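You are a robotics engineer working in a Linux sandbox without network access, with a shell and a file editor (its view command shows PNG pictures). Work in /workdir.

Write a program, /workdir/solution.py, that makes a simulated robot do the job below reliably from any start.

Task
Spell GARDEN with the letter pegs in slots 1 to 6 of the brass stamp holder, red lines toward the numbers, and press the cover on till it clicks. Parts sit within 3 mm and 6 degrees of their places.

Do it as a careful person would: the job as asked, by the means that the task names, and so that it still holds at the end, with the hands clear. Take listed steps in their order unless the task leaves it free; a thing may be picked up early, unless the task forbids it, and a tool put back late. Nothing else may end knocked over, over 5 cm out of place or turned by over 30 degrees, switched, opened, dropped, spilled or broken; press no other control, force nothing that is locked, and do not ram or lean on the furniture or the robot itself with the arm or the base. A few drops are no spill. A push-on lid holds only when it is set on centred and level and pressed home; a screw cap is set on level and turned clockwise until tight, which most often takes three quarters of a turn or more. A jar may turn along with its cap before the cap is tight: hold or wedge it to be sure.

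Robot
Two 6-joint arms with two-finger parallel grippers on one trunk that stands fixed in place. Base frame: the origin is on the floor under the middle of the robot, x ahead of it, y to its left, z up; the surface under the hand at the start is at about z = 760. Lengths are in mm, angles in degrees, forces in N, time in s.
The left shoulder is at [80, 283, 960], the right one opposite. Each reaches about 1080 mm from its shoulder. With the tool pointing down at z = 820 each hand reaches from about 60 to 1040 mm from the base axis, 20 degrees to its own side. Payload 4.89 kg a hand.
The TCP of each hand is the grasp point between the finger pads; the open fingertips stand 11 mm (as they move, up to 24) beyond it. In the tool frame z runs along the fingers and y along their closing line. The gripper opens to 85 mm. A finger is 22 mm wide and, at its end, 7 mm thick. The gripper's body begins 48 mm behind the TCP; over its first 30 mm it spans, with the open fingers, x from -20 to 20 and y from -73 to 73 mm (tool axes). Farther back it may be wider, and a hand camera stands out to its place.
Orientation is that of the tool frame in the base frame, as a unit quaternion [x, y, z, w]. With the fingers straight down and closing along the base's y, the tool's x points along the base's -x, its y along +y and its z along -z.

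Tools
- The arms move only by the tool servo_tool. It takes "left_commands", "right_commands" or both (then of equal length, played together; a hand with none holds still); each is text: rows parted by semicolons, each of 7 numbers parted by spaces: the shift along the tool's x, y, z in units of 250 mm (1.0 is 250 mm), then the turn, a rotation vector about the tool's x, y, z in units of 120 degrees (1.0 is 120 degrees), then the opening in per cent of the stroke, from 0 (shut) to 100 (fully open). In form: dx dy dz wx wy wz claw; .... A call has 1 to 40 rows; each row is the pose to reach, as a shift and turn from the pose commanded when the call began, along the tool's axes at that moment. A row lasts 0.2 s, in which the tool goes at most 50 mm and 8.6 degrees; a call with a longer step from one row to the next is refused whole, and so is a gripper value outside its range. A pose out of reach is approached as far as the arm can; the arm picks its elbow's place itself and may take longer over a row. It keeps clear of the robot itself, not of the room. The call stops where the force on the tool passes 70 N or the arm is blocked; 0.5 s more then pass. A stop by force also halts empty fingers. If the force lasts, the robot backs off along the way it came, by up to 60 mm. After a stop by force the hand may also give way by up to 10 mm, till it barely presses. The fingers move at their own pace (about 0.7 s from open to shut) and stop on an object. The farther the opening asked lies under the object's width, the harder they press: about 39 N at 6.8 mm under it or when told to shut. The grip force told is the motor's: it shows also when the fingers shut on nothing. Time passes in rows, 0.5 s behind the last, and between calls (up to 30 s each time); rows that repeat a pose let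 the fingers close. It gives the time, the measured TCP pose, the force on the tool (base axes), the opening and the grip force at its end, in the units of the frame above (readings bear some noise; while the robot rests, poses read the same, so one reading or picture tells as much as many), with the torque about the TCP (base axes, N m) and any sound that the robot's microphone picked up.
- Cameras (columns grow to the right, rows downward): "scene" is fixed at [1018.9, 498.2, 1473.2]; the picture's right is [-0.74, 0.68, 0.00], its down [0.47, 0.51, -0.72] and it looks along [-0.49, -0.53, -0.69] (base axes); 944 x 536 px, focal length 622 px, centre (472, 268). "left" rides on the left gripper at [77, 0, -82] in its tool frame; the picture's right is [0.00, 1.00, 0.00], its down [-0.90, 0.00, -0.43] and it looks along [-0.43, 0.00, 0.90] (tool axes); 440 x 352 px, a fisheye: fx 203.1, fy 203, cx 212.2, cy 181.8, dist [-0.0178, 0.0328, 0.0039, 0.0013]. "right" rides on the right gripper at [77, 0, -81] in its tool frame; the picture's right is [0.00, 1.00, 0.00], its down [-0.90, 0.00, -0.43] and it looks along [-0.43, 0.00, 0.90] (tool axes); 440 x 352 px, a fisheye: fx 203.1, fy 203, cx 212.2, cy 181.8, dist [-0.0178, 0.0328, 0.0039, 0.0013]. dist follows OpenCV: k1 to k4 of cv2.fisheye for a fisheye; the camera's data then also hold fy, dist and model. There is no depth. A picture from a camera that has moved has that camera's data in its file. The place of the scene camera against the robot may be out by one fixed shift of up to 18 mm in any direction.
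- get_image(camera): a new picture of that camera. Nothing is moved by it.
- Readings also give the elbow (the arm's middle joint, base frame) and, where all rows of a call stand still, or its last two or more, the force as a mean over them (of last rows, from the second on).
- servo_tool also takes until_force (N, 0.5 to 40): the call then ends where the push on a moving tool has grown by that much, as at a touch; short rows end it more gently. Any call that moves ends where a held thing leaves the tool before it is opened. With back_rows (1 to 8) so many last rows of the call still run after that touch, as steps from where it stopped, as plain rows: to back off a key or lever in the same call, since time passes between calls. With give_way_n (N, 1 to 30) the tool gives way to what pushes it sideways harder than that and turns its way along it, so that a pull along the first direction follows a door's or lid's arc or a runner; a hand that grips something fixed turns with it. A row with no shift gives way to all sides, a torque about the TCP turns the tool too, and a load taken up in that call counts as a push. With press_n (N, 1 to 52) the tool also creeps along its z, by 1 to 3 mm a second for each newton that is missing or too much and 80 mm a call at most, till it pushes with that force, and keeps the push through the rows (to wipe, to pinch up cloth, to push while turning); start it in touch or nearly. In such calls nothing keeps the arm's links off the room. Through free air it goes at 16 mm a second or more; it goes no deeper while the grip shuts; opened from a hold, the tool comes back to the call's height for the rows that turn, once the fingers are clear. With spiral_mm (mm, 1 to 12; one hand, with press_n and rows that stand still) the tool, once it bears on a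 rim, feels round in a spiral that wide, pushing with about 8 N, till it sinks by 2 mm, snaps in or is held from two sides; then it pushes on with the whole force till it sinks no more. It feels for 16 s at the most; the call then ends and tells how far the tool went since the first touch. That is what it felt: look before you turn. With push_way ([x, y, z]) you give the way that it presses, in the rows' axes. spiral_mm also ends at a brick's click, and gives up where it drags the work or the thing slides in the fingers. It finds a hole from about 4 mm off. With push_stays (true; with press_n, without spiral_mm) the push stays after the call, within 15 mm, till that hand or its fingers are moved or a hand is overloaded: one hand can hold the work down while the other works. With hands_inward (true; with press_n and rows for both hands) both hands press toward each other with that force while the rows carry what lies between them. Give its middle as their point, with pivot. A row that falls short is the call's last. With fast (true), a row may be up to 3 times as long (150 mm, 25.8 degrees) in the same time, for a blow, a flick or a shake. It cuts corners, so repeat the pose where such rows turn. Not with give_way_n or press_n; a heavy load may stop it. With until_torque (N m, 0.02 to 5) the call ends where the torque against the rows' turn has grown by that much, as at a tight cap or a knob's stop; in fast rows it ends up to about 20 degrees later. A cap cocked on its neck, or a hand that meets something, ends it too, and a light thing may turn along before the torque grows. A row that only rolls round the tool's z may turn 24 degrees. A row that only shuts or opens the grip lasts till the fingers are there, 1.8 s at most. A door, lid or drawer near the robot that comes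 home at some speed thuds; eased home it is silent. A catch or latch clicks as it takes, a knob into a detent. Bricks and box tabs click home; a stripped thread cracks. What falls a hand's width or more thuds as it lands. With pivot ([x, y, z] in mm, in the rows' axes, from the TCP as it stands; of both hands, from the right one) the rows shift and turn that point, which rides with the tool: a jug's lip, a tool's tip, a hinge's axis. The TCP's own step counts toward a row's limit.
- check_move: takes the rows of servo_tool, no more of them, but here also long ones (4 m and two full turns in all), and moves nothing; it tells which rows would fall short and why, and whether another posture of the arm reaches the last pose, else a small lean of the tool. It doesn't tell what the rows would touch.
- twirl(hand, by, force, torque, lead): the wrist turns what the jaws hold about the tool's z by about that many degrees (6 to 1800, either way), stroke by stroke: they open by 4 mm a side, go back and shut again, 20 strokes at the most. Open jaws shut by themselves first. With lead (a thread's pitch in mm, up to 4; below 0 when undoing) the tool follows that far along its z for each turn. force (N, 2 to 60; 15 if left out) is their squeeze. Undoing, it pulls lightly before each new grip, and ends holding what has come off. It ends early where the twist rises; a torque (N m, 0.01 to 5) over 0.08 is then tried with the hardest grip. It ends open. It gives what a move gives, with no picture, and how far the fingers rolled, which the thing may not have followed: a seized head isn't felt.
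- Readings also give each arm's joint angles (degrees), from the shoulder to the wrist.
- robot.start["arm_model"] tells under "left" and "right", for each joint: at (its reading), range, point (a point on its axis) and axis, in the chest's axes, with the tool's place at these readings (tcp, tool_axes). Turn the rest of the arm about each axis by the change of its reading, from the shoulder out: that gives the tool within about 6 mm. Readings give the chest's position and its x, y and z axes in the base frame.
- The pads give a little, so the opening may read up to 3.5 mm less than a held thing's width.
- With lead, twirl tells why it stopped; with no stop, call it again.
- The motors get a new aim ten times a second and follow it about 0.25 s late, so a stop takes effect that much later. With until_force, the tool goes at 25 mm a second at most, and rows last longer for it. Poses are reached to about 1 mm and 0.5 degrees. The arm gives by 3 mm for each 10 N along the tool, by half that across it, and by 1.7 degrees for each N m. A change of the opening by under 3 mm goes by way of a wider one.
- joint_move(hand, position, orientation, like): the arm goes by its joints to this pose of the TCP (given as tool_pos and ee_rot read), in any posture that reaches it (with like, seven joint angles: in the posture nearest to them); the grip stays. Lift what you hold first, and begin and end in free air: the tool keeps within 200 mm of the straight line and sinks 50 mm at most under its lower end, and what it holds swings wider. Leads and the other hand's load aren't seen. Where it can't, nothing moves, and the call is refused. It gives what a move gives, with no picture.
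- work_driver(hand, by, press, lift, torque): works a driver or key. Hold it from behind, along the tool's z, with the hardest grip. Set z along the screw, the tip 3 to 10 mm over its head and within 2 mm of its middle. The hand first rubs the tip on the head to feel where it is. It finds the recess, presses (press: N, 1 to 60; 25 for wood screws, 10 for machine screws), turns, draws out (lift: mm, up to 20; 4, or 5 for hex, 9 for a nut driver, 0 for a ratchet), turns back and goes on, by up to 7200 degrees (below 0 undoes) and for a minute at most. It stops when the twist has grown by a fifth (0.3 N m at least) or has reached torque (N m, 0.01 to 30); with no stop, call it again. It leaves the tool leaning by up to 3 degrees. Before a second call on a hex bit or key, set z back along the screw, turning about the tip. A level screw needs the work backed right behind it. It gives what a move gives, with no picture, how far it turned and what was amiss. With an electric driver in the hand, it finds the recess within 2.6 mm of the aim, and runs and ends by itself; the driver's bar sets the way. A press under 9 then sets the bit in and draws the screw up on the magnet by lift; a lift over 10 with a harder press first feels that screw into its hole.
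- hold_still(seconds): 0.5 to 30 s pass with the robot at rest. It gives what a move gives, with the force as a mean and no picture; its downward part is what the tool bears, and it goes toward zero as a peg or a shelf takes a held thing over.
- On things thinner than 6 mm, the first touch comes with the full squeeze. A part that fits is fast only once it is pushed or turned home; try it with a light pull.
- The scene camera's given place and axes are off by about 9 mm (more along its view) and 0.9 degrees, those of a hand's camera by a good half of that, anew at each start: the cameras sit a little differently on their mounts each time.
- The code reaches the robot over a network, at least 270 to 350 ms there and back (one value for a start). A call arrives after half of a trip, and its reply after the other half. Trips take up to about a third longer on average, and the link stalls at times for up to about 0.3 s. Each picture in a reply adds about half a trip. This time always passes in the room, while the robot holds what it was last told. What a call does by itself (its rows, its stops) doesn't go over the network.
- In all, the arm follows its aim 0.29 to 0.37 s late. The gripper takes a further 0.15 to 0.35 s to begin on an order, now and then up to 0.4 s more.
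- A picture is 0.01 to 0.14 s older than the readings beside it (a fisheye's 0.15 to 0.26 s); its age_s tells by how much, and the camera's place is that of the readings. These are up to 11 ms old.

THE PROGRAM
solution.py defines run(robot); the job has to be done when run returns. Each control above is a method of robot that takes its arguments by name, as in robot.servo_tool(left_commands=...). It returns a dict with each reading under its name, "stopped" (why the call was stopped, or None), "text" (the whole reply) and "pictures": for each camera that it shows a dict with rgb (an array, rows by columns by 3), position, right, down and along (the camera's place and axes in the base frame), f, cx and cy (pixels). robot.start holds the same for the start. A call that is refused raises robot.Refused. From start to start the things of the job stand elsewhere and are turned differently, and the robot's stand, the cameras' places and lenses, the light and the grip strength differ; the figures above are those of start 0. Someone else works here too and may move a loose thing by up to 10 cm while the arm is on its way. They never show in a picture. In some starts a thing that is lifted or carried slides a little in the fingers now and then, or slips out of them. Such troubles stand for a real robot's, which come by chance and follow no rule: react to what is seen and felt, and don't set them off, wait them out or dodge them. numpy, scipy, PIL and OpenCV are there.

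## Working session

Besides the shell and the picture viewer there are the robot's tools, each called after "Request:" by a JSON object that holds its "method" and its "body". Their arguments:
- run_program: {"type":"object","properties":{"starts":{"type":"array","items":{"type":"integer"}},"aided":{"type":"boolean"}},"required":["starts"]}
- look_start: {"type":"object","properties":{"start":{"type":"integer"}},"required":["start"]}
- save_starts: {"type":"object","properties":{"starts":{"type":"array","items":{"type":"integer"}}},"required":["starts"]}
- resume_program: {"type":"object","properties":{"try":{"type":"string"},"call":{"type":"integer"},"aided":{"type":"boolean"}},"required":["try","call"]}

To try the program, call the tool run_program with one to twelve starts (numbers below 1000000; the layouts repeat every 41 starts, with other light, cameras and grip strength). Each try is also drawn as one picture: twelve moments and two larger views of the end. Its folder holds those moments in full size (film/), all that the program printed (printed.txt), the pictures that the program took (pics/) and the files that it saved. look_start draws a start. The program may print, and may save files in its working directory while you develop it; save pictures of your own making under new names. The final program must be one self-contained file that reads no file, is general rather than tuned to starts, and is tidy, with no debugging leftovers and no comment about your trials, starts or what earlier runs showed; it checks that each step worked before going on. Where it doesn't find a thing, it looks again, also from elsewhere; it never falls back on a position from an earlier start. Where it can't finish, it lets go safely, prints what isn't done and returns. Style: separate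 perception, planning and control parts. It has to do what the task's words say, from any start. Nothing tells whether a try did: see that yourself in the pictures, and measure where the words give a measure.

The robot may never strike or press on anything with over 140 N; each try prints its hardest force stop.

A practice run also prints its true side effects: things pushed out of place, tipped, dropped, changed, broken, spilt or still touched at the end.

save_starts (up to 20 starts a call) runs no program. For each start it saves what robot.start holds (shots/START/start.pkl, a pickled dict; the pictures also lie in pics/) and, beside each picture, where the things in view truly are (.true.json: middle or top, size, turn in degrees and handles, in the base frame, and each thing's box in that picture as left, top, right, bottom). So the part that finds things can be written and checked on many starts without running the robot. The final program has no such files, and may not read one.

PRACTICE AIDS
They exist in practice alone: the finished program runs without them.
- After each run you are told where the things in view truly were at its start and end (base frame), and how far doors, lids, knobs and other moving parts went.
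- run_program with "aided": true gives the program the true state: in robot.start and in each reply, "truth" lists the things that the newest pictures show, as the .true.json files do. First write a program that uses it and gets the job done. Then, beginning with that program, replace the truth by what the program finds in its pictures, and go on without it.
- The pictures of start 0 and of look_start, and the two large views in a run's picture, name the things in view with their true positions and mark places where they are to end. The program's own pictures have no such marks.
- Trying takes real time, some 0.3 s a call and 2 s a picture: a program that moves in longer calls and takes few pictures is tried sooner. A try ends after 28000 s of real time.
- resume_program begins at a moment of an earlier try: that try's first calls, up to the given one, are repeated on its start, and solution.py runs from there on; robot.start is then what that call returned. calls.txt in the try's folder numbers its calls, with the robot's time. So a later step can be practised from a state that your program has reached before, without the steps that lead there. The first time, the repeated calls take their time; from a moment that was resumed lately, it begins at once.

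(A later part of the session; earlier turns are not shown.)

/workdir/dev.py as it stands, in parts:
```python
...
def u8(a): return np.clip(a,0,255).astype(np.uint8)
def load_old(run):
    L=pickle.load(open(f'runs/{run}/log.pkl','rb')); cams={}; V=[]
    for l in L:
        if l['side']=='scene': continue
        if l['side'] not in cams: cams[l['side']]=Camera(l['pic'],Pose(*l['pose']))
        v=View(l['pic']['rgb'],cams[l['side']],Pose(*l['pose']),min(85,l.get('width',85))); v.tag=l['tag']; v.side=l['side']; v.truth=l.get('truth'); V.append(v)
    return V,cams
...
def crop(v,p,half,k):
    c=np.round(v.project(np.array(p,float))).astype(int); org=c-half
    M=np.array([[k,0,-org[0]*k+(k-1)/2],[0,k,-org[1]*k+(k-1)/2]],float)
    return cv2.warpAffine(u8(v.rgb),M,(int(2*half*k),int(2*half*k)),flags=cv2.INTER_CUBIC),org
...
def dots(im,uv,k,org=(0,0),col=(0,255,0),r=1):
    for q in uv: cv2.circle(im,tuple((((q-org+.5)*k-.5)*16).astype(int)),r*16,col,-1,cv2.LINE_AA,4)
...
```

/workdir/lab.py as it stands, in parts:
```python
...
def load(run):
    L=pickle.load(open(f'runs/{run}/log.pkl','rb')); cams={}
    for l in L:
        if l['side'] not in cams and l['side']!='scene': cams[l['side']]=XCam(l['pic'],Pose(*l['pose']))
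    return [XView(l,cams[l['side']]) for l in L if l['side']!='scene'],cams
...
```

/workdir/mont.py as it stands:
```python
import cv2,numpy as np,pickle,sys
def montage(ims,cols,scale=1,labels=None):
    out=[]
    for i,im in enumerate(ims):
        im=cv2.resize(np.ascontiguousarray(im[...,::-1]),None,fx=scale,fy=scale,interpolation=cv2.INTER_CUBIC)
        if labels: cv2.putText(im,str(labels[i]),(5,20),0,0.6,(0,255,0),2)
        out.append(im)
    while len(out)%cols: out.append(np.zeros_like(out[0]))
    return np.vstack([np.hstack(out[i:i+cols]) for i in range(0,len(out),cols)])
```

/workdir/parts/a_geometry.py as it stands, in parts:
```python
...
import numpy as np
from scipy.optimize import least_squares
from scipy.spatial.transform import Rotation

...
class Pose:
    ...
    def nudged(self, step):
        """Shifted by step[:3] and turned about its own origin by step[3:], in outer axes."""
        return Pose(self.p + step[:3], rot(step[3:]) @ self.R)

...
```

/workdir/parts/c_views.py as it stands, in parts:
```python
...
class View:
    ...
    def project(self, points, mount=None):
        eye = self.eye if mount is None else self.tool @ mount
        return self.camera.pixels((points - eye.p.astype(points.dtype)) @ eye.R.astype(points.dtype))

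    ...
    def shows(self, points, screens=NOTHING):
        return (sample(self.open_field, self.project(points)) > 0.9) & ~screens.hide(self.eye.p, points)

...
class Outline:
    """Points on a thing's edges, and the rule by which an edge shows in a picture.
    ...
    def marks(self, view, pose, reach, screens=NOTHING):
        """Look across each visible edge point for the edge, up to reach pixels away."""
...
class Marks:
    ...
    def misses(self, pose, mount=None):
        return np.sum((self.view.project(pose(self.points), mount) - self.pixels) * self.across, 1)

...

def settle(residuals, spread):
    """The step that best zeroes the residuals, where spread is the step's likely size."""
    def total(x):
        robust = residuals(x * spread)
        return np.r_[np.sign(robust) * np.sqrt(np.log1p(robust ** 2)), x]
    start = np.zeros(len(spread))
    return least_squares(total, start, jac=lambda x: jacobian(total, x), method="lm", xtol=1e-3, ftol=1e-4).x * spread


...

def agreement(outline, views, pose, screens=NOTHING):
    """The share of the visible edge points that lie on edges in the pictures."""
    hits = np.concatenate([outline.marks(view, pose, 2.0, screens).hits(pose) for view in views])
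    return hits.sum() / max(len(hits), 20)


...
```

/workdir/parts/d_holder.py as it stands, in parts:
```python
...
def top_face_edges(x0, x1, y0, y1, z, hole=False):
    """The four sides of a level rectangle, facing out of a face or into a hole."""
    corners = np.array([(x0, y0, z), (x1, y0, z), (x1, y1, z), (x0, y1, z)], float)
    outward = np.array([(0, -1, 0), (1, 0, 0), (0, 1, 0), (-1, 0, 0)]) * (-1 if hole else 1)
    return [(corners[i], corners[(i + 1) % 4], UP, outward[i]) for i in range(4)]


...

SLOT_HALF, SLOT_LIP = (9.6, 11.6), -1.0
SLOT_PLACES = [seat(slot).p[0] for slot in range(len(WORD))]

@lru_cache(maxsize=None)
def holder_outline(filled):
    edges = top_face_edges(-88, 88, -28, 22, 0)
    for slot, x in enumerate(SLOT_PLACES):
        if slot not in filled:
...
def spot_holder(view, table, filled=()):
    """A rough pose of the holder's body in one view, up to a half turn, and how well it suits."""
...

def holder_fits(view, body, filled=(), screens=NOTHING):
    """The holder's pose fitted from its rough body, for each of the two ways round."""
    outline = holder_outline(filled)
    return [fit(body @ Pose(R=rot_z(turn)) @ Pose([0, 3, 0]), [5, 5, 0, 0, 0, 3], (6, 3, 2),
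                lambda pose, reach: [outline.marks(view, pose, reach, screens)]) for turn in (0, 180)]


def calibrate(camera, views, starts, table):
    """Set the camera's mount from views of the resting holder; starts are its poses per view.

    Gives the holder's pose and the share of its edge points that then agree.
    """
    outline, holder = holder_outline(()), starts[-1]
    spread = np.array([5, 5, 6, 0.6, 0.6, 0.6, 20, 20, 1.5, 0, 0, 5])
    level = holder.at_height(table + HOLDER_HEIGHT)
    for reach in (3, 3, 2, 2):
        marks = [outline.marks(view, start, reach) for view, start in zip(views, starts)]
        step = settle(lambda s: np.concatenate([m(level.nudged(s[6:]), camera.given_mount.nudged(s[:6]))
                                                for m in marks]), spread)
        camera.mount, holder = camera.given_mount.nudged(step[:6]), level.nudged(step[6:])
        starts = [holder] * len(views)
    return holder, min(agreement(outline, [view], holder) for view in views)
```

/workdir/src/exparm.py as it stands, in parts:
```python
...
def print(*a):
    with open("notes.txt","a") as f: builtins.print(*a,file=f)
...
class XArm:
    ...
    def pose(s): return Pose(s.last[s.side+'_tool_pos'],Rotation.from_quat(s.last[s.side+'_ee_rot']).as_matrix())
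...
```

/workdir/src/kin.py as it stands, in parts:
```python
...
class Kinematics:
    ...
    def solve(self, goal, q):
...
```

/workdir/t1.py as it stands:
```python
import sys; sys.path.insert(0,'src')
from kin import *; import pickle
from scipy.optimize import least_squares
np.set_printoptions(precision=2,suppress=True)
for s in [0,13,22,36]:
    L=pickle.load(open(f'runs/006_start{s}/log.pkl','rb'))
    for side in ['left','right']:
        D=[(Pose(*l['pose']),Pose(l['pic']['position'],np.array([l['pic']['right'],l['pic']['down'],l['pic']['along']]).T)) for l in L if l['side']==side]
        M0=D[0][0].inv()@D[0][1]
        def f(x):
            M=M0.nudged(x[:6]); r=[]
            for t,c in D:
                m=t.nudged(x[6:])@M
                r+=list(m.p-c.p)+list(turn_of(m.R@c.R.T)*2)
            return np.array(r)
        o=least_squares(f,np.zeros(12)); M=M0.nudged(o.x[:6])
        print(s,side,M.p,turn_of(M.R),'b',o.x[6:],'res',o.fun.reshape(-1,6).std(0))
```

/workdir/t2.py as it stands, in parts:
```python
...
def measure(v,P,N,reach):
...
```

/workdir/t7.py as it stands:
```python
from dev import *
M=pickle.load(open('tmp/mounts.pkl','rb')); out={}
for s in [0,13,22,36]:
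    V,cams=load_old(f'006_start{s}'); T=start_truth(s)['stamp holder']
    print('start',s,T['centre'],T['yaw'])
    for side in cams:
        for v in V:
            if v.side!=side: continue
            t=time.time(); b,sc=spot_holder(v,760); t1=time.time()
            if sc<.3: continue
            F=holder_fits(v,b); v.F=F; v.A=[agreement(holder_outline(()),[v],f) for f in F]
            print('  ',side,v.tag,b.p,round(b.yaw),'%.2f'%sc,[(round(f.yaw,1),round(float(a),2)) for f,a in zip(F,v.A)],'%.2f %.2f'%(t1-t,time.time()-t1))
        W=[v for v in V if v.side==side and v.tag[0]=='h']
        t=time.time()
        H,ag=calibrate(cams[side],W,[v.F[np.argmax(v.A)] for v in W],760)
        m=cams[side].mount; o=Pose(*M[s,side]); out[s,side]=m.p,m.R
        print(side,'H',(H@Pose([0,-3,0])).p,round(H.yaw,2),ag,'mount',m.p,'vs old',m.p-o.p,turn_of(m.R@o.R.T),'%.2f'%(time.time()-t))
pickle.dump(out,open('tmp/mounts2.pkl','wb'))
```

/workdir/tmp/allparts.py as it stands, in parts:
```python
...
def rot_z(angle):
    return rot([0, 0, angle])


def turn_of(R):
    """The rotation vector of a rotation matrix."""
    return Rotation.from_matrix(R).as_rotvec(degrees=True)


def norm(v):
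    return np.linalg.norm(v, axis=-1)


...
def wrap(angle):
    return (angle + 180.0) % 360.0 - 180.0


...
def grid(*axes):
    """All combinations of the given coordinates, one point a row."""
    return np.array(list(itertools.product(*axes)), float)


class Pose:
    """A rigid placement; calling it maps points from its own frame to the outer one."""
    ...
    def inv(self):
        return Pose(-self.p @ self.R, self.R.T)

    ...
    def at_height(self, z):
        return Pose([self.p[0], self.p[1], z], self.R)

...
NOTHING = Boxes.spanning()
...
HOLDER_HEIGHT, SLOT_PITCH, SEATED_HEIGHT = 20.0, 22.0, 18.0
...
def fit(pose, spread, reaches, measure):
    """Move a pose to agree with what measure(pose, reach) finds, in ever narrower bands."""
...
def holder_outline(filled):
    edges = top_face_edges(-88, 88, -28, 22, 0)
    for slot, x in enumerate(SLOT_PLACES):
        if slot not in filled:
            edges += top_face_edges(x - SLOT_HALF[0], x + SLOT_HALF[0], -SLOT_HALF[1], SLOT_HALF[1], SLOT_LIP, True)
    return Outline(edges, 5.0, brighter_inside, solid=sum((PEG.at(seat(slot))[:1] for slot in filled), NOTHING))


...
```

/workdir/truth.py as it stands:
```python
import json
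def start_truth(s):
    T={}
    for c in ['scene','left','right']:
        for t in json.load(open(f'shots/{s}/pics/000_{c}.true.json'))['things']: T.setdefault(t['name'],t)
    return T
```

```bash
cd /workdir && cat > t8.py <<'E'
from dev import *
M=pickle.load(open('tmp/mounts2.pkl','rb'))
ims=[]; rec=[]
O=holder_outline(())
for s in [0,13,22,36]:
    V,cams=load_old(f'006_start{s}'); T=start_truth(s)['stamp holder']
    if s==13: T['centre']=[566,93,777]
    for side in cams:
        cams[side].mount=Pose(*M[s,side])
        W=[v for v in V if v.side==side and v.tag[0]=='h']
        H=fit(Pose(T['centre'],rot_z(T['yaw'])).at_height(780)@Pose([0,3,0]),[5,5,2,0,0,3],(3,2,2),lambda p,r:[O.marks(v,p,r) for v in W])
        for v in W:
            m=O.marks(v,H,2.5)
            own=fit(H,[3,3,3,.0,.0,1],(2,2),lambda p,r:[O.marks(v,p,r)])
            print(s,side,v.tag,'own',own.p-H.p,round(own.yaw-H.yaw,2))
            m=O.marks(v,own,2.5)
            eye=own.inv()(v.eye.p)
            for P,mi,w in zip(m.points,m.misses(own),m.weight):
                k=np.argmin(norm(O.points-P)); n=O.two[k]
                d=eye-P
                if w>0: rec.append((P[2]<0, np.degrees(np.arctan2(d@n,d[2])), -mi*norm(d)/203, abs(n[0])>.5, n[0]+n[1]))
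            if v.tag in('h0,0','h80,0') and side=='right':
                im,org=crop(v,H.p,120,4); dots(im,v.project(H(m.points)),4,org); ims.append(im)
rec=np.array(rec,float)
for slot in (0,1):
  for ax in (0,1):
    for sg in(-1,1):
      r=rec[(rec[:,0]==slot)&(rec[:,3]==ax)&(rec[:,4]==sg)]
      print('slot' if slot else 'outer','x' if ax else 'y',sg,[ '%d:%.2f(%d)'%(a,np.median(r[np.abs(r[:,1]-a)<7.5,2]),(np.abs(r[:,1]-a)<7.5).sum()) for a in range(-45,46,15) if (np.abs(r[:,1]-a)<7.5).sum()>5])
cv2.imwrite('tmp/a.png',montage(ims[:4],2,1))
E
python t8.py
```

```text
0 right h0,0 own [-0.09 -0.1  -0.02] 0.18
0 right h0,25 own [0.23 0.08 0.19] 0.4
0 right h0,-20 own [ 0.4  -0.16 -0.41] 0.32
0 right h-80,0 own [ 0.15 -0.08  0.2 ] -0.19
0 right h80,0 own [-0.18  0.25 -0.44] -0.15
0 left h0,0 own [ 0.14  0.2  -0.34] 0.02
0 left h0,-20 own [-0.04 -0.25  0.  ] -0.1
0 left h-80,0 own [-0.03 -0.1  -0.03] -0.01
0 left h80,0 own [-0.09  0.07  0.02] -0.05
13 right h0,0 own [ 0.09  0.31 -0.4 ] -0.11
13 right h0,25 own [ 0.09 -0.13 -0.02] 0.16
13 right h0,-20 own [ 0.31 -0.07 -0.44] -0.23
13 right h-80,0 own [0.   0.13 0.68] 0.1
13 right h80,0 own [-0.34  0.16 -0.49] -0.03
13 left h0,0 own [ 0.08  0.36 -0.54] -0.05
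13 left h0,25 own [-0.04 -0.34 -0.34] 0.03
13 left h0,-20 own [ 0.09  0.07 -0.09] 0.01
13 left h-80,0 own [-0.03 -0.05 -0.24] 0.0
13 left h80,0 own [-0.15 -0.11  0.15] -0.01
22 right h0,0 own [ 0.23 -0.09  0.31] -0.06
22 right h0,25 own [0.02 0.07 0.05] 0.06
22 right h0,-20 own [-0.37 -0.52  0.91] -0.11
22 right h-80,0 own [-0.02  0.12 -0.12] -0.01
22 right h80,0 own [-0.36  0.11 -0.16] 0.02
22 left h0,0 own [0.04 0.05 0.16] -0.13
22 left h0,25 own [ 0.09  0.   -0.23] 0.13
22 left h0,-20 own [-0.27 -0.17  0.78] -0.03
22 left h-80,0 own [-0.15 -0.04 -0.43] 0.05
22 left h80,0 own [-0.2  -0.09 -0.15] 0.02
36 right h0,0 own [ 0.    0.21 -0.06] 0.09
36 right h0,25 own [ 0.09  0.12 -0.  ] 0.11
36 right h0,-20 own [-0.16 -0.32  0.08] 0.19
36 right h-80,0 own [-0.03 -0.12  0.22] -0.12
36 right h80,0 own [-0.05  0.07 -0.15] -0.11
36 left h0,0 own [ 0.04 -0.01 -0.36] 0.08
36 left h0,25 own [-0.1   0.12  0.39] 0.2
36 left h0,-20 own [-0.02 -0.42 -0.22] -0.07
36 left h-80,0 own [ 0.28 -0.13  0.25] -0.13
36 left h80,0 own [ 0.05  0.3  -0.06] -0.07
outer y -1 ['-30:-0.16(175)', '-15:0.03(455)', '0:0.12(498)', '15:0.33(70)', '30:0.37(140)']
outer y 1 ['-45:0.17(140)', '-30:0.09(175)', '-15:0.13(685)', '0:-0.04(280)', '15:-0.02(70)']
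outer x -1 ['-45:0.10(117)', '-30:-0.21(157)', '-15:-0.37(43)']
outer x 1 ['-45:-0.08(56)', '-30:0.04(150)', '-15:0.01(140)', '0:0.13(40)']
slot y -1 ['-15:0.14(144)', '0:0.27(312)', '15:0.17(360)', '30:0.07(48)', '45:0.05(72)']
slot y 1 ['-30:0.34(96)', '-15:0.29(216)', '0:0.28(407)', '15:-0.11(168)', '30:-0.16(48)']
slot x -1 ['-45:0.31(15)', '-30:0.28(150)', '-15:0.06(320)', '0:0.17(350)', '15:0.11(255)', '30:0.08(80)']
slot x 1 ['-30:0.12(40)', '-15:0.07(165)', '0:0.05(310)', '15:0.10(370)', '30:0.20(254)', '45:0.21(30)']
```

View /workdir/tmp/a.png

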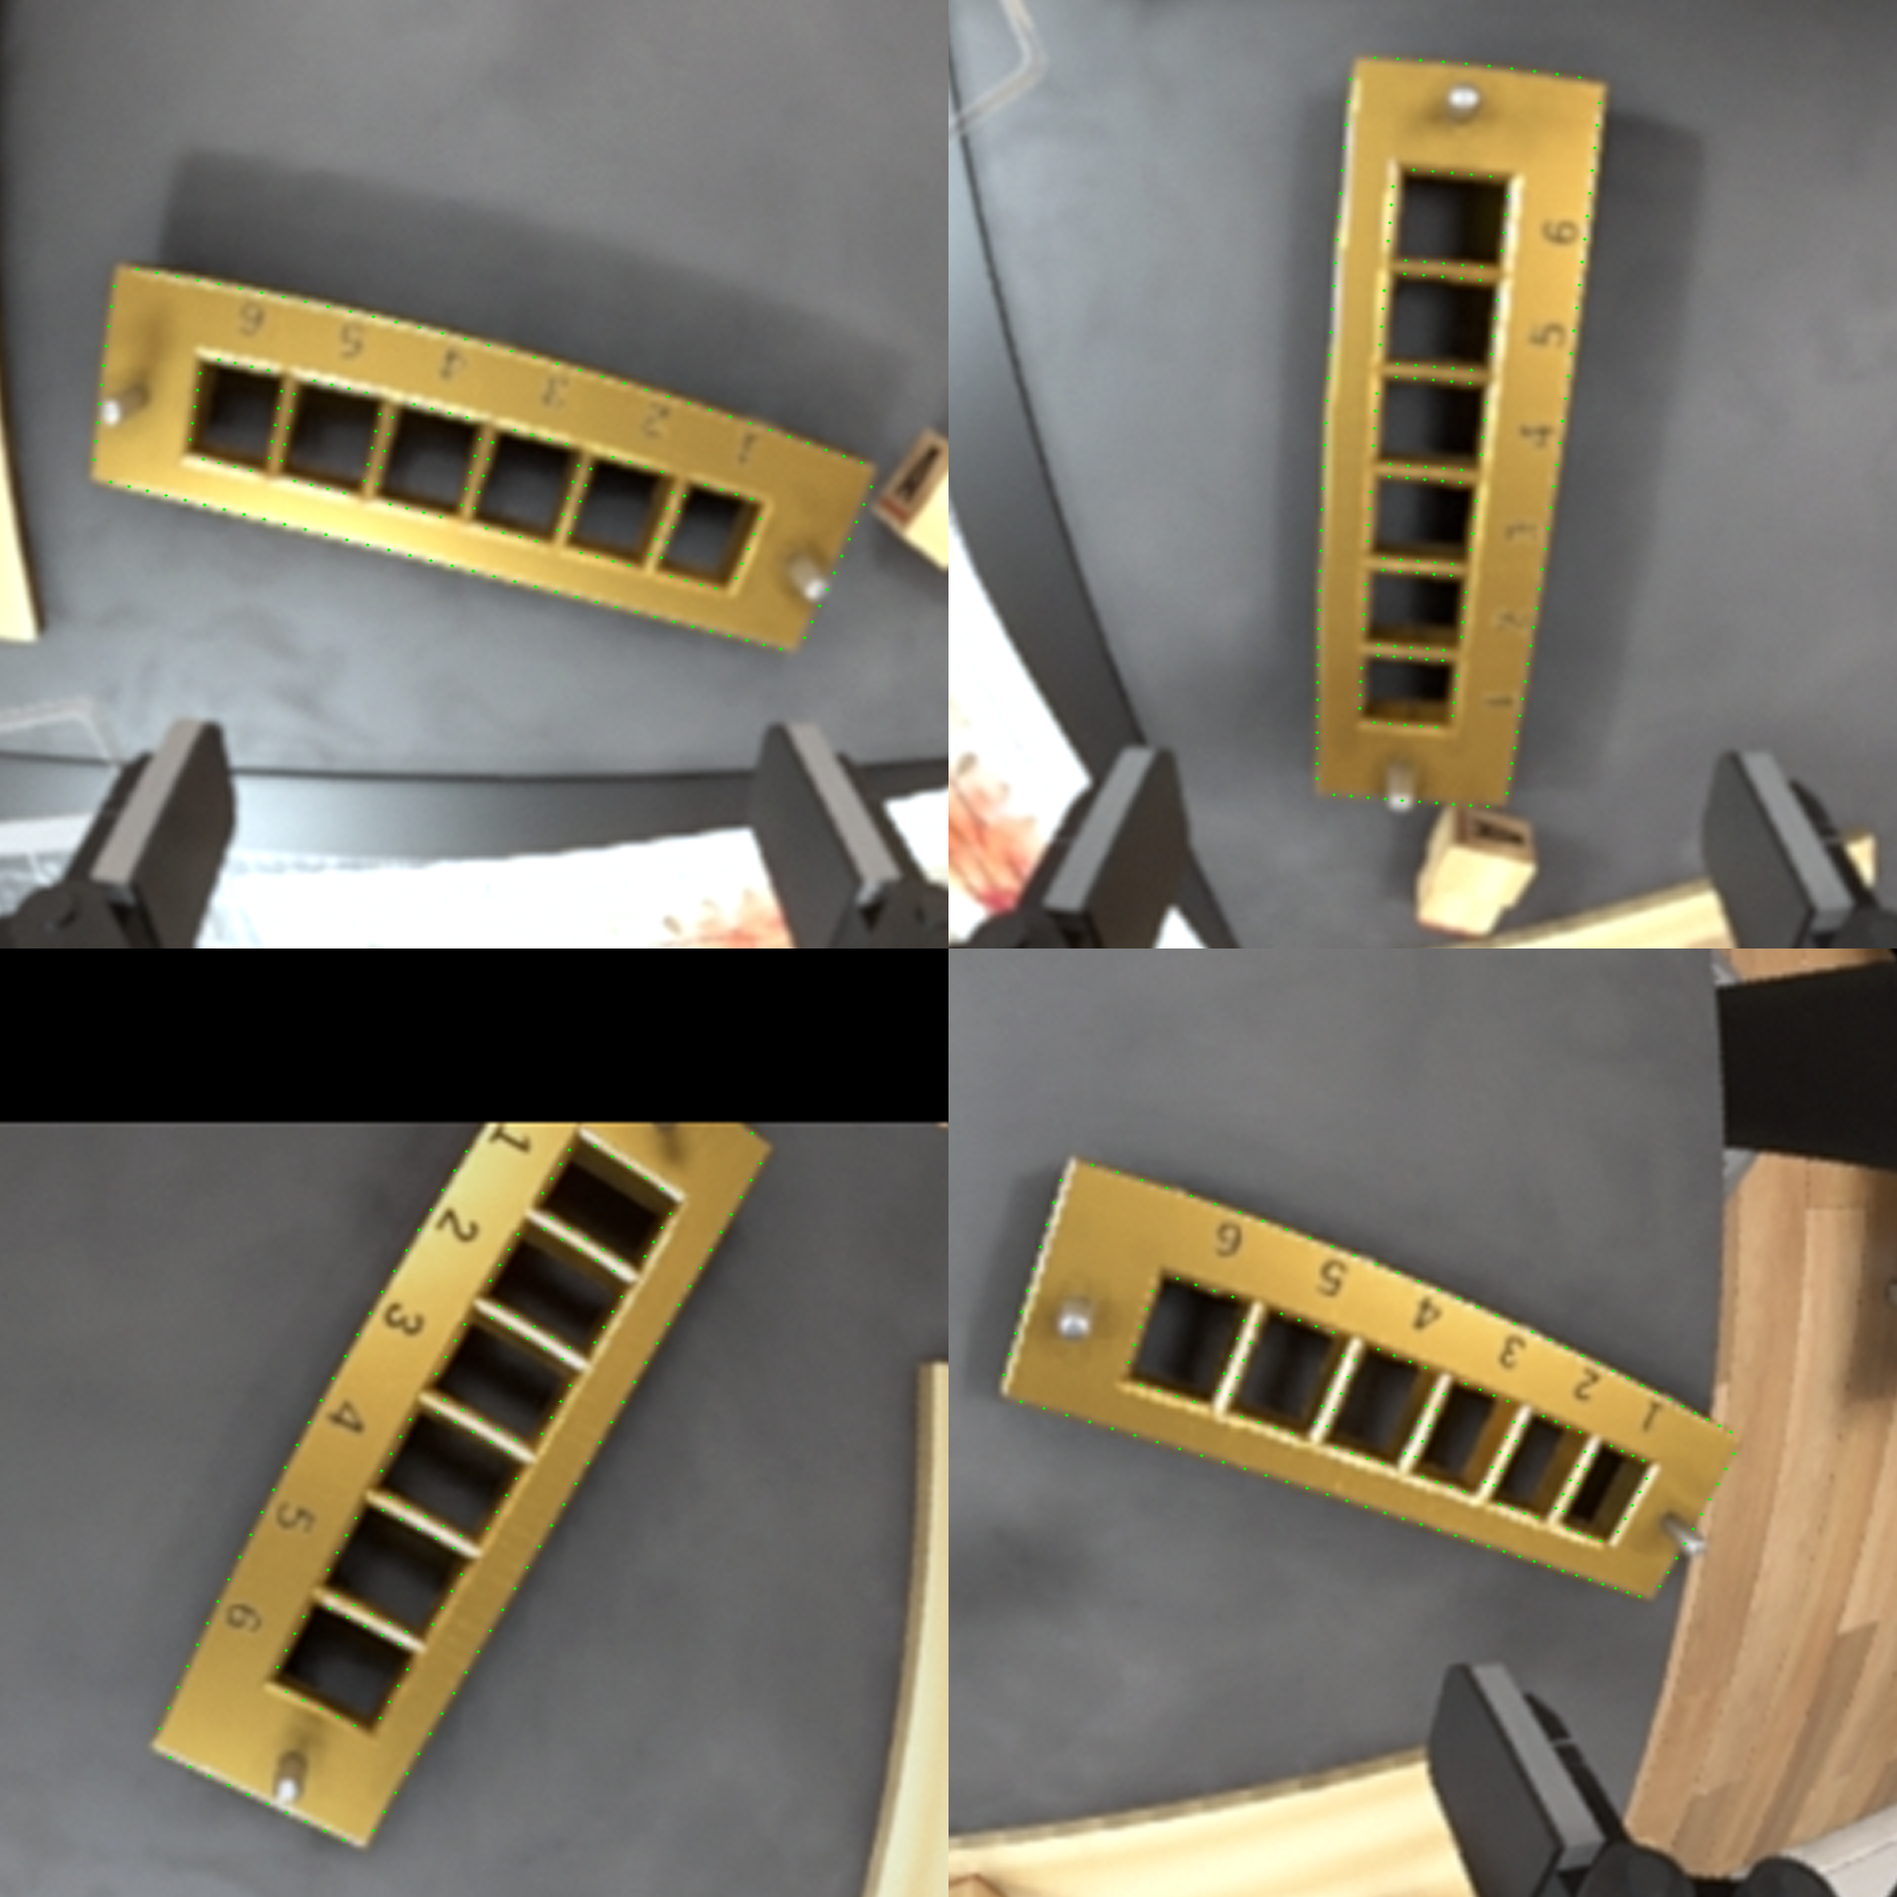

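```bash
cd /workdir && python - <<'E'
s=open('parts/c_views.py').read()
a=s.index('def settle('); b=s.index('def agreement(')
s=s[:a]+'''def settle(residuals, spread, step):
    """Improve a step so that it zeroes the residuals, outliers aside; spread is its likely size."""
    free = np.diag(spread)[np.flatnonzero(spread)]
    x, here = np.linalg.lstsq(free.T, step, rcond=None)[0], residuals(step)
    if not here.any():
        return step
    J = np.transpose([(residuals(step + 0.02 * way) - here) / 0.02 for way in free])
    change = np.zeros(len(free))
    for _ in range(12):
        left = here + J @ change
        weight = 1 / (1 + (left / max(1.0, 2 * np.median(np.abs(left[here != 0])))) ** 2)
        change = -np.linalg.solve(J.T * weight @ J + np.eye(len(free)), J.T * weight @ here + x)
    return step + change @ free


def fit(pose, spread, reaches, measure):
    """Move a pose to agree with the terms that measure(pose, reach) gives, in ever narrower bands."""
    step = np.zeros(6)
    for reach in reaches:
        terms = measure(pose.nudged(step), reach)
        step = settle(lambda s: np.concatenate([term(pose.nudged(s)) for term in terms]), spread, step)
    return pose.nudged(step)


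'''+s[b:]
open('parts/c_views.py','w').write(s)
s=open('parts/a_geometry.py').read()
s=s.replace("from scipy.optimize import least_squares\n","")
open('parts/a_geometry.py','w').write(s)
s=open('parts/d_holder.py').read()
s=s.replace("""    level = holder.at_height(table + HOLDER_HEIGHT)
    for reach in (3, 3, 2, 2):""","""    level, step = holder.at_height(table + HOLDER_HEIGHT), np.zeros(12)
    for reach in (3, 3, 2, 2, 2):""").replace("for m in marks]), spread)","for m in marks]), spread, step)").replace("SLOT_HALF, SLOT_LIP = (9.6, 11.6), -1.0","SLOT_HALF, SLOT_LIP = (9.5, 11.4), -1.0")
open('parts/d_holder.py','w').write(s)
E
python t7.py | grep ' H '; python t8.py | head -14; python - <<'E'
import pickle
l=pickle.load(open('/workdir/runs/006_start0/log.pkl','rb'))[9]
print({k:v for k,v in l['pic'].items() if k!='rgb'}, l['pose'])
E
```

```text
right H [719.78 -21.1  779.37] -104.84 0.9797979797979798 mount [ 77.39  -1.69 -87.23] vs old [-0.45 -0.22 -2.06] [-0.09  0.38  0.04] 0.04
left H [719.91 -20.88 778.35] -105.13 0.9646464646464646 mount [ 75.1    0.91 -83.99] vs old [-0.61 -0.27 -1.47] [-0.16  0.35  0.27] 0.03
right H [566.28  92.3  779.95] -28.29 0.8636363636363636 mount [ 76.48  -2.18 -75.77] vs old [-0.29 -0.09 -0.65] [-0.04  0.16  0.09] 0.04
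left H [566.39  92.37 779.61] -28.44 0.898989898989899 mount [ 73.02   2.85 -76.3 ] vs old [-0.33 -0.43 -0.05] [-0.14  0.1   0.03] 0.04
right H [675.21 -80.84 779.76] 137.12 0.9417989417989417 mount [ 73.68   1.95 -79.72] vs old [ 0.2  -0.14  0.52] [-0.07 -0.13  0.07] 0.04
left H [675.08 -80.9  779.66] 137.45 0.9251336898395722 mount [ 79.1    3.59 -82.67] vs old [ 0.68 -0.17 -0.81] [-0.09 -0.11  0.04] 0.04
right H [645.04  17.57 826.79] -102.99 0.08585858585858586 mount [ 117.86  -15.7  -116.03] vs old [ 36.27 -18.84 -45.17] [-1.76 -8.15  2.36] 0.04
left H [630.6   34.89 779.81] -100.03 0.9646464646464646 mount [ 69.5   -1.01 -78.87] vs old [-1.31 -0.24  2.39] [-0.09  0.17  0.04] 0.04
0 right h0,0 own [-0.05 -0.19 -0.06] 0.05
0 right h0,25 own [ 0.02 -0.03  0.11] 0.0
0 right h0,-20 own [ 0.11  0.13 -0.13] 0.14
0 right h-80,0 own [0.01 0.09 0.25] -0.11
0 right h80,0 own [-0.02  0.14 -0.34] -0.06
0 left h0,0 own [ 0.15  0.21 -0.22] -0.01
0 left h0,-20 own [-0.   -0.14 -0.01] 0.02
0 left h-80,0 own [-0.1   0.02  0.14] -0.06
0 left h80,0 own [-0.01 -0.08 -0.04] 0.03
13 right h0,0 own [ 0.06  0.13 -0.31] -0.06
13 right h0,25 own [0.09 0.02 0.22] 0.05
13 right h0,-20 own [ 0.19 -0.2  -0.15] -0.06
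13 right h-80,0 own [-0.06  0.1   0.1 ] 0.07
13 right h80,0 own [-0.09 -0.06  0.2 ] -0.05
{'position': array([718.8, -22.8, 947.5]), 'right': array([-0.002 ,  1.    ,  0.0071]), 'down': array([0.9999, 0.0019, 0.0108]), 'along': array([ 0.0108,  0.0071, -0.9999]), 'f': 203.1, 'cx': 212.2, 'cy': 181.8, 'fy': 203.0, 'dist': array([-0.0178,  0.0328,  0.0039,  0.0013]), 'model': 'fisheye', 'age_s': 0.237} (array([755.8, -22.1, 842. ]), array([[-9.07619226e-01, -2.33819725e-04, -4.19794339e-01],
       [-3.67116953e-03,  9.99966026e-01,  7.38030978e-03],
       [ 4.19778351e-01,  8.23964723e-03, -9.07589249e-01]]))
```

```bash
cd /workdir && python t1.py; python - <<'E'
s=open('/workdir/parts/d_holder.py').read()
a=s.index('def holder_fits(')
s=s[:a]+'''def both_ways(body):
    """The two poses of the holder that have this body."""
    return [body @ Pose(R=rot_z(turn)) @ Pose([0, 3, 0]) for turn in (0, 180)]


def fit_outline(outline, views, pose, spread, reaches, screens=NOTHING):
    return fit(pose, spread, reaches, lambda at, reach: [outline.marks(view, at, reach, screens) for view in views])


def calibrate(camera, views, bodies, table):
    """Set a camera's mount from its views of the empty holder and the rough body found in each.

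    Gives the holder's pose and the least share of its edge points that agree in a view.
    """
    spread = np.array([5, 5, 6, 0.6, 0.6, 0.6, 20, 20, 1.5, 0, 0, 5])

    def adjust(outline, origin, starts, step):
        for reach in (3, 3, 2, 2):
            marks = [outline.marks(view, start, reach) for view, start in zip(views, starts)]
            step = settle(lambda s: np.concatenate([m(origin.nudged(s[6:]), camera.given_mount.nudged(s[:6]))
                                                    for m in marks]), spread, step)
            camera.mount, starts = camera.given_mount.nudged(step[:6]), [origin.nudged(step[6:])] * len(views)
        return min(agreement(outline, [view], starts[0]) for view in views), starts[0], step

    level = bodies[0].at_height(table + HOLDER_HEIGHT)
    bodies = [body @ Pose(R=rot_z(180 * (abs(wrap(body.yaw - level.yaw)) > 90))) for body in bodies]
    bodies = [fit_outline(HOLDER_BODY, [view], body, [6, 6, 8, 0, 0, 3], (10, 6, 3, 2))
              for view, body in zip(views, bodies)]
    _, body, step = adjust(HOLDER_BODY, level, bodies, np.zeros(12))
    holder = max(both_ways(body), key=lambda pose: agreement(holder_outline(()), views, pose))
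    step = np.r_[step[:6], 0, 0, step[8], 0, 0, 0]
    share, holder, _ = adjust(holder_outline(()), holder.at_height(level.p[2]), [holder] * len(views), step)
    return holder, share
'''
s=s.replace('''

@lru_cache(maxsize=None)
def holder_outline''','''HOLDER_BODY = Outline(top_face_edges(-88, 88, -25, 25, 0), 4.0, brighter_inside)


@lru_cache(maxsize=None)
def holder_outline''')
open('/workdir/parts/d_holder.py','w').write(s)
E
cat > t7.py <<'E'
from dev import *
M=pickle.load(open('tmp/mounts.pkl','rb')); out={}
for s in [0,13,22,36]:
    V,cams=load_old(f'006_start{s}'); T=start_truth(s)['stamp holder']
    print('start',s,T['centre'],T['yaw'])
    for side in cams:
        W=[v for v in V if v.side==side and v.tag[0]=='h']
        H,ag=calibrate(cams[side],W,[spot_holder(v,760)[0] for v in W],760)
        m=cams[side].mount; o=Pose(*M[s,side]); out[s,side]=m.p,m.R
        print(side,'H',(H@Pose([0,-3,0])).p,round(H.yaw,2),round(ag,2),'mount',m.p,'vs old',m.p-o.p,turn_of(m.R@o.R.T))
pickle.dump(out,open('tmp/mounts2.pkl','wb'))
E
python t7.py
```

```text
0 left [ 77.     0.88 -80.87] [-19.92 -20.13  88.79] b [ 0.43 -1.13  0.4  -0.02  0.01  0.51] res [0.16 0.21 0.14 0.07 0.11 0.08]
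0 right [ 76.9   -0.03 -81.44] [-19.99 -19.96  88.39] b [-1.28  0.01 -0.45 -0.06 -0.01  0.08] res [0.21 0.23 0.21 0.1  0.1  0.07]
13 left [ 76.79  -0.01 -81.44] [-19.96 -19.92  88.4 ] b [-0.57 -0.49 -0.04  0.06 -0.11 -0.03] res [0.18 0.22 0.23 0.07 0.1  0.05]
13 right [ 76.77  -0.24 -81.7 ] [-19.97 -20.    88.33] b [-0.37  1.13 -0.66  0.09 -0.02 -0.09] res [0.14 0.24 0.2  0.1  0.12 0.06]
22 left [ 76.95  -0.15 -81.04] [-19.92 -20.04  88.37] b [-0.64  0.13  0.38 -0.01 -0.01 -0.07] res [0.17 0.19 0.19 0.08 0.11 0.09]
22 right [ 76.76  -0.09 -80.87] [-20.   -20.05  88.34] b [ 0.08  0.76  0.11 -0.03  0.05 -0.1 ] res [0.17 0.2  0.26 0.08 0.14 0.05]
36 left [ 76.92   0.12 -81.41] [-19.98 -20.03  88.25] b [-0.01 -1.12 -0.13  0.11 -0.   -0.11] res [0.14 0.14 0.3  0.06 0.13 0.05]
36 right [ 76.75   0.15 -82.26] [-19.98 -19.96  88.39] b [-1.31  0.36 -1.48  0.05 -0.05  0.  ] res [0.24 0.27 0.18 0.08 0.1  0.1 ]
start 0 [720.0, -21.0, 777.0] -105.0
right H [719.78 -21.1  779.37] -104.84 0.98 mount [ 77.4   -1.69 -87.23] vs old [-0.44 -0.22 -2.06] [-0.09  0.38  0.03]
left H [719.91 -20.88 778.34] -105.14 0.96 mount [ 75.08   0.91 -83.99] vs old [-0.63 -0.27 -1.47] [-0.16  0.36  0.27]
start 13 [624.0, 72.0, 777.0] -28.0
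right H [566.28  92.3  779.95] -28.29 0.86 mount [ 76.48  -2.18 -75.77] vs old [-0.29 -0.09 -0.65] [-0.04  0.16  0.09]
left H [566.39  92.37 779.62] -28.44 0.9 mount [ 73.02   2.85 -76.31] vs old [-0.33 -0.43 -0.06] [-0.14  0.1   0.03]
start 22 [675.0, -81.0, 777.0] 137.0
right H [675.21 -80.84 779.76] 137.12 0.94 mount [ 73.68   1.95 -79.73] vs old [ 0.2  -0.14  0.52] [-0.07 -0.13  0.07]
left H [675.08 -80.9  779.66] 137.45 0.93 mount [ 79.1    3.59 -82.66] vs old [ 0.68 -0.17 -0.81] [-0.09 -0.11  0.04]
start 36 [630.0, 35.0, 777.0] -100.0
right H [630.56  34.8  780.32] -99.79 0.94 mount [ 80.91   2.95 -70.69] vs old [-0.69 -0.19  0.18] [-0.04  0.22 -0.05]
left H [630.6   34.89 779.81] -100.02 0.96 mount [ 69.5   -1.01 -78.87] vs old [-1.31 -0.23  2.4 ] [-0.09  0.17  0.04]
```

```bash
cd /workdir && cat >> dev.py <<'E'
def load_cal(run):
    V,cams=load_old(run); s=int(run.split('start')[1]); M=pickle.load(open('tmp/mounts2.pkl','rb'))
    for side in cams:
        if (s,side) in M: cams[side].mount=Pose(*M[s,side])
    return V,cams
def flat(v,pose,w,h,res):
    u=(np.arange(int(w*res))+.5)/res-w/2; t=-((np.arange(int(h*res))+.5)/res-h/2)
    P=pose.p+u[None,:,None]*pose.R[:,0]+t[:,None,None]*pose.R[:,1]
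    m=v.project(P).astype(np.float32)
    return cv2.remap(v.rgb,m[...,0],m[...,1],cv2.INTER_CUBIC)
def top_pose(t): return Pose(t['centre'],rot_z(t['yaw'])).at_height(t['foot_top_z'][1])
E
cat > t9.py <<'E'
from dev import *
best={c:[] for c in 'gardenstb'}
for run in ['005_start0','006_start0','006_start13','006_start22','006_start36','007_start1','007_start7']:
    V,cams=load_cal(run); s=int(run.split('start')[1]); T=start_truth(s)
    for v in V:
        if run[:3]=='007':
            if not v.truth: continue
            T={t['name']:t for t in v.truth} if isinstance(v.truth,list) else v.truth
        for c in best:
            t=T.get(f'letter {c} peg')
            if not t or t['tilt']: continue
            P=top_pose(t); d=v.eye.p-P.p
            if v.shows(P(grid((-11,11),(-13,13),(0,)))).all() or v.tag==c+'near':
                best[c].append((d[2]/norm(d)**2,run,v.tag,flat(v,P,32,36,7)))
ims=[]
for k in range(5):
  for c in best:
    b=sorted(best[c],key=lambda b:-b[0]); ims.append(u8(b[k][3]))
cv2.imwrite('tmp/a.png',montage(ims,9,1))
E
python t9.py
```

```text
(no output)
```

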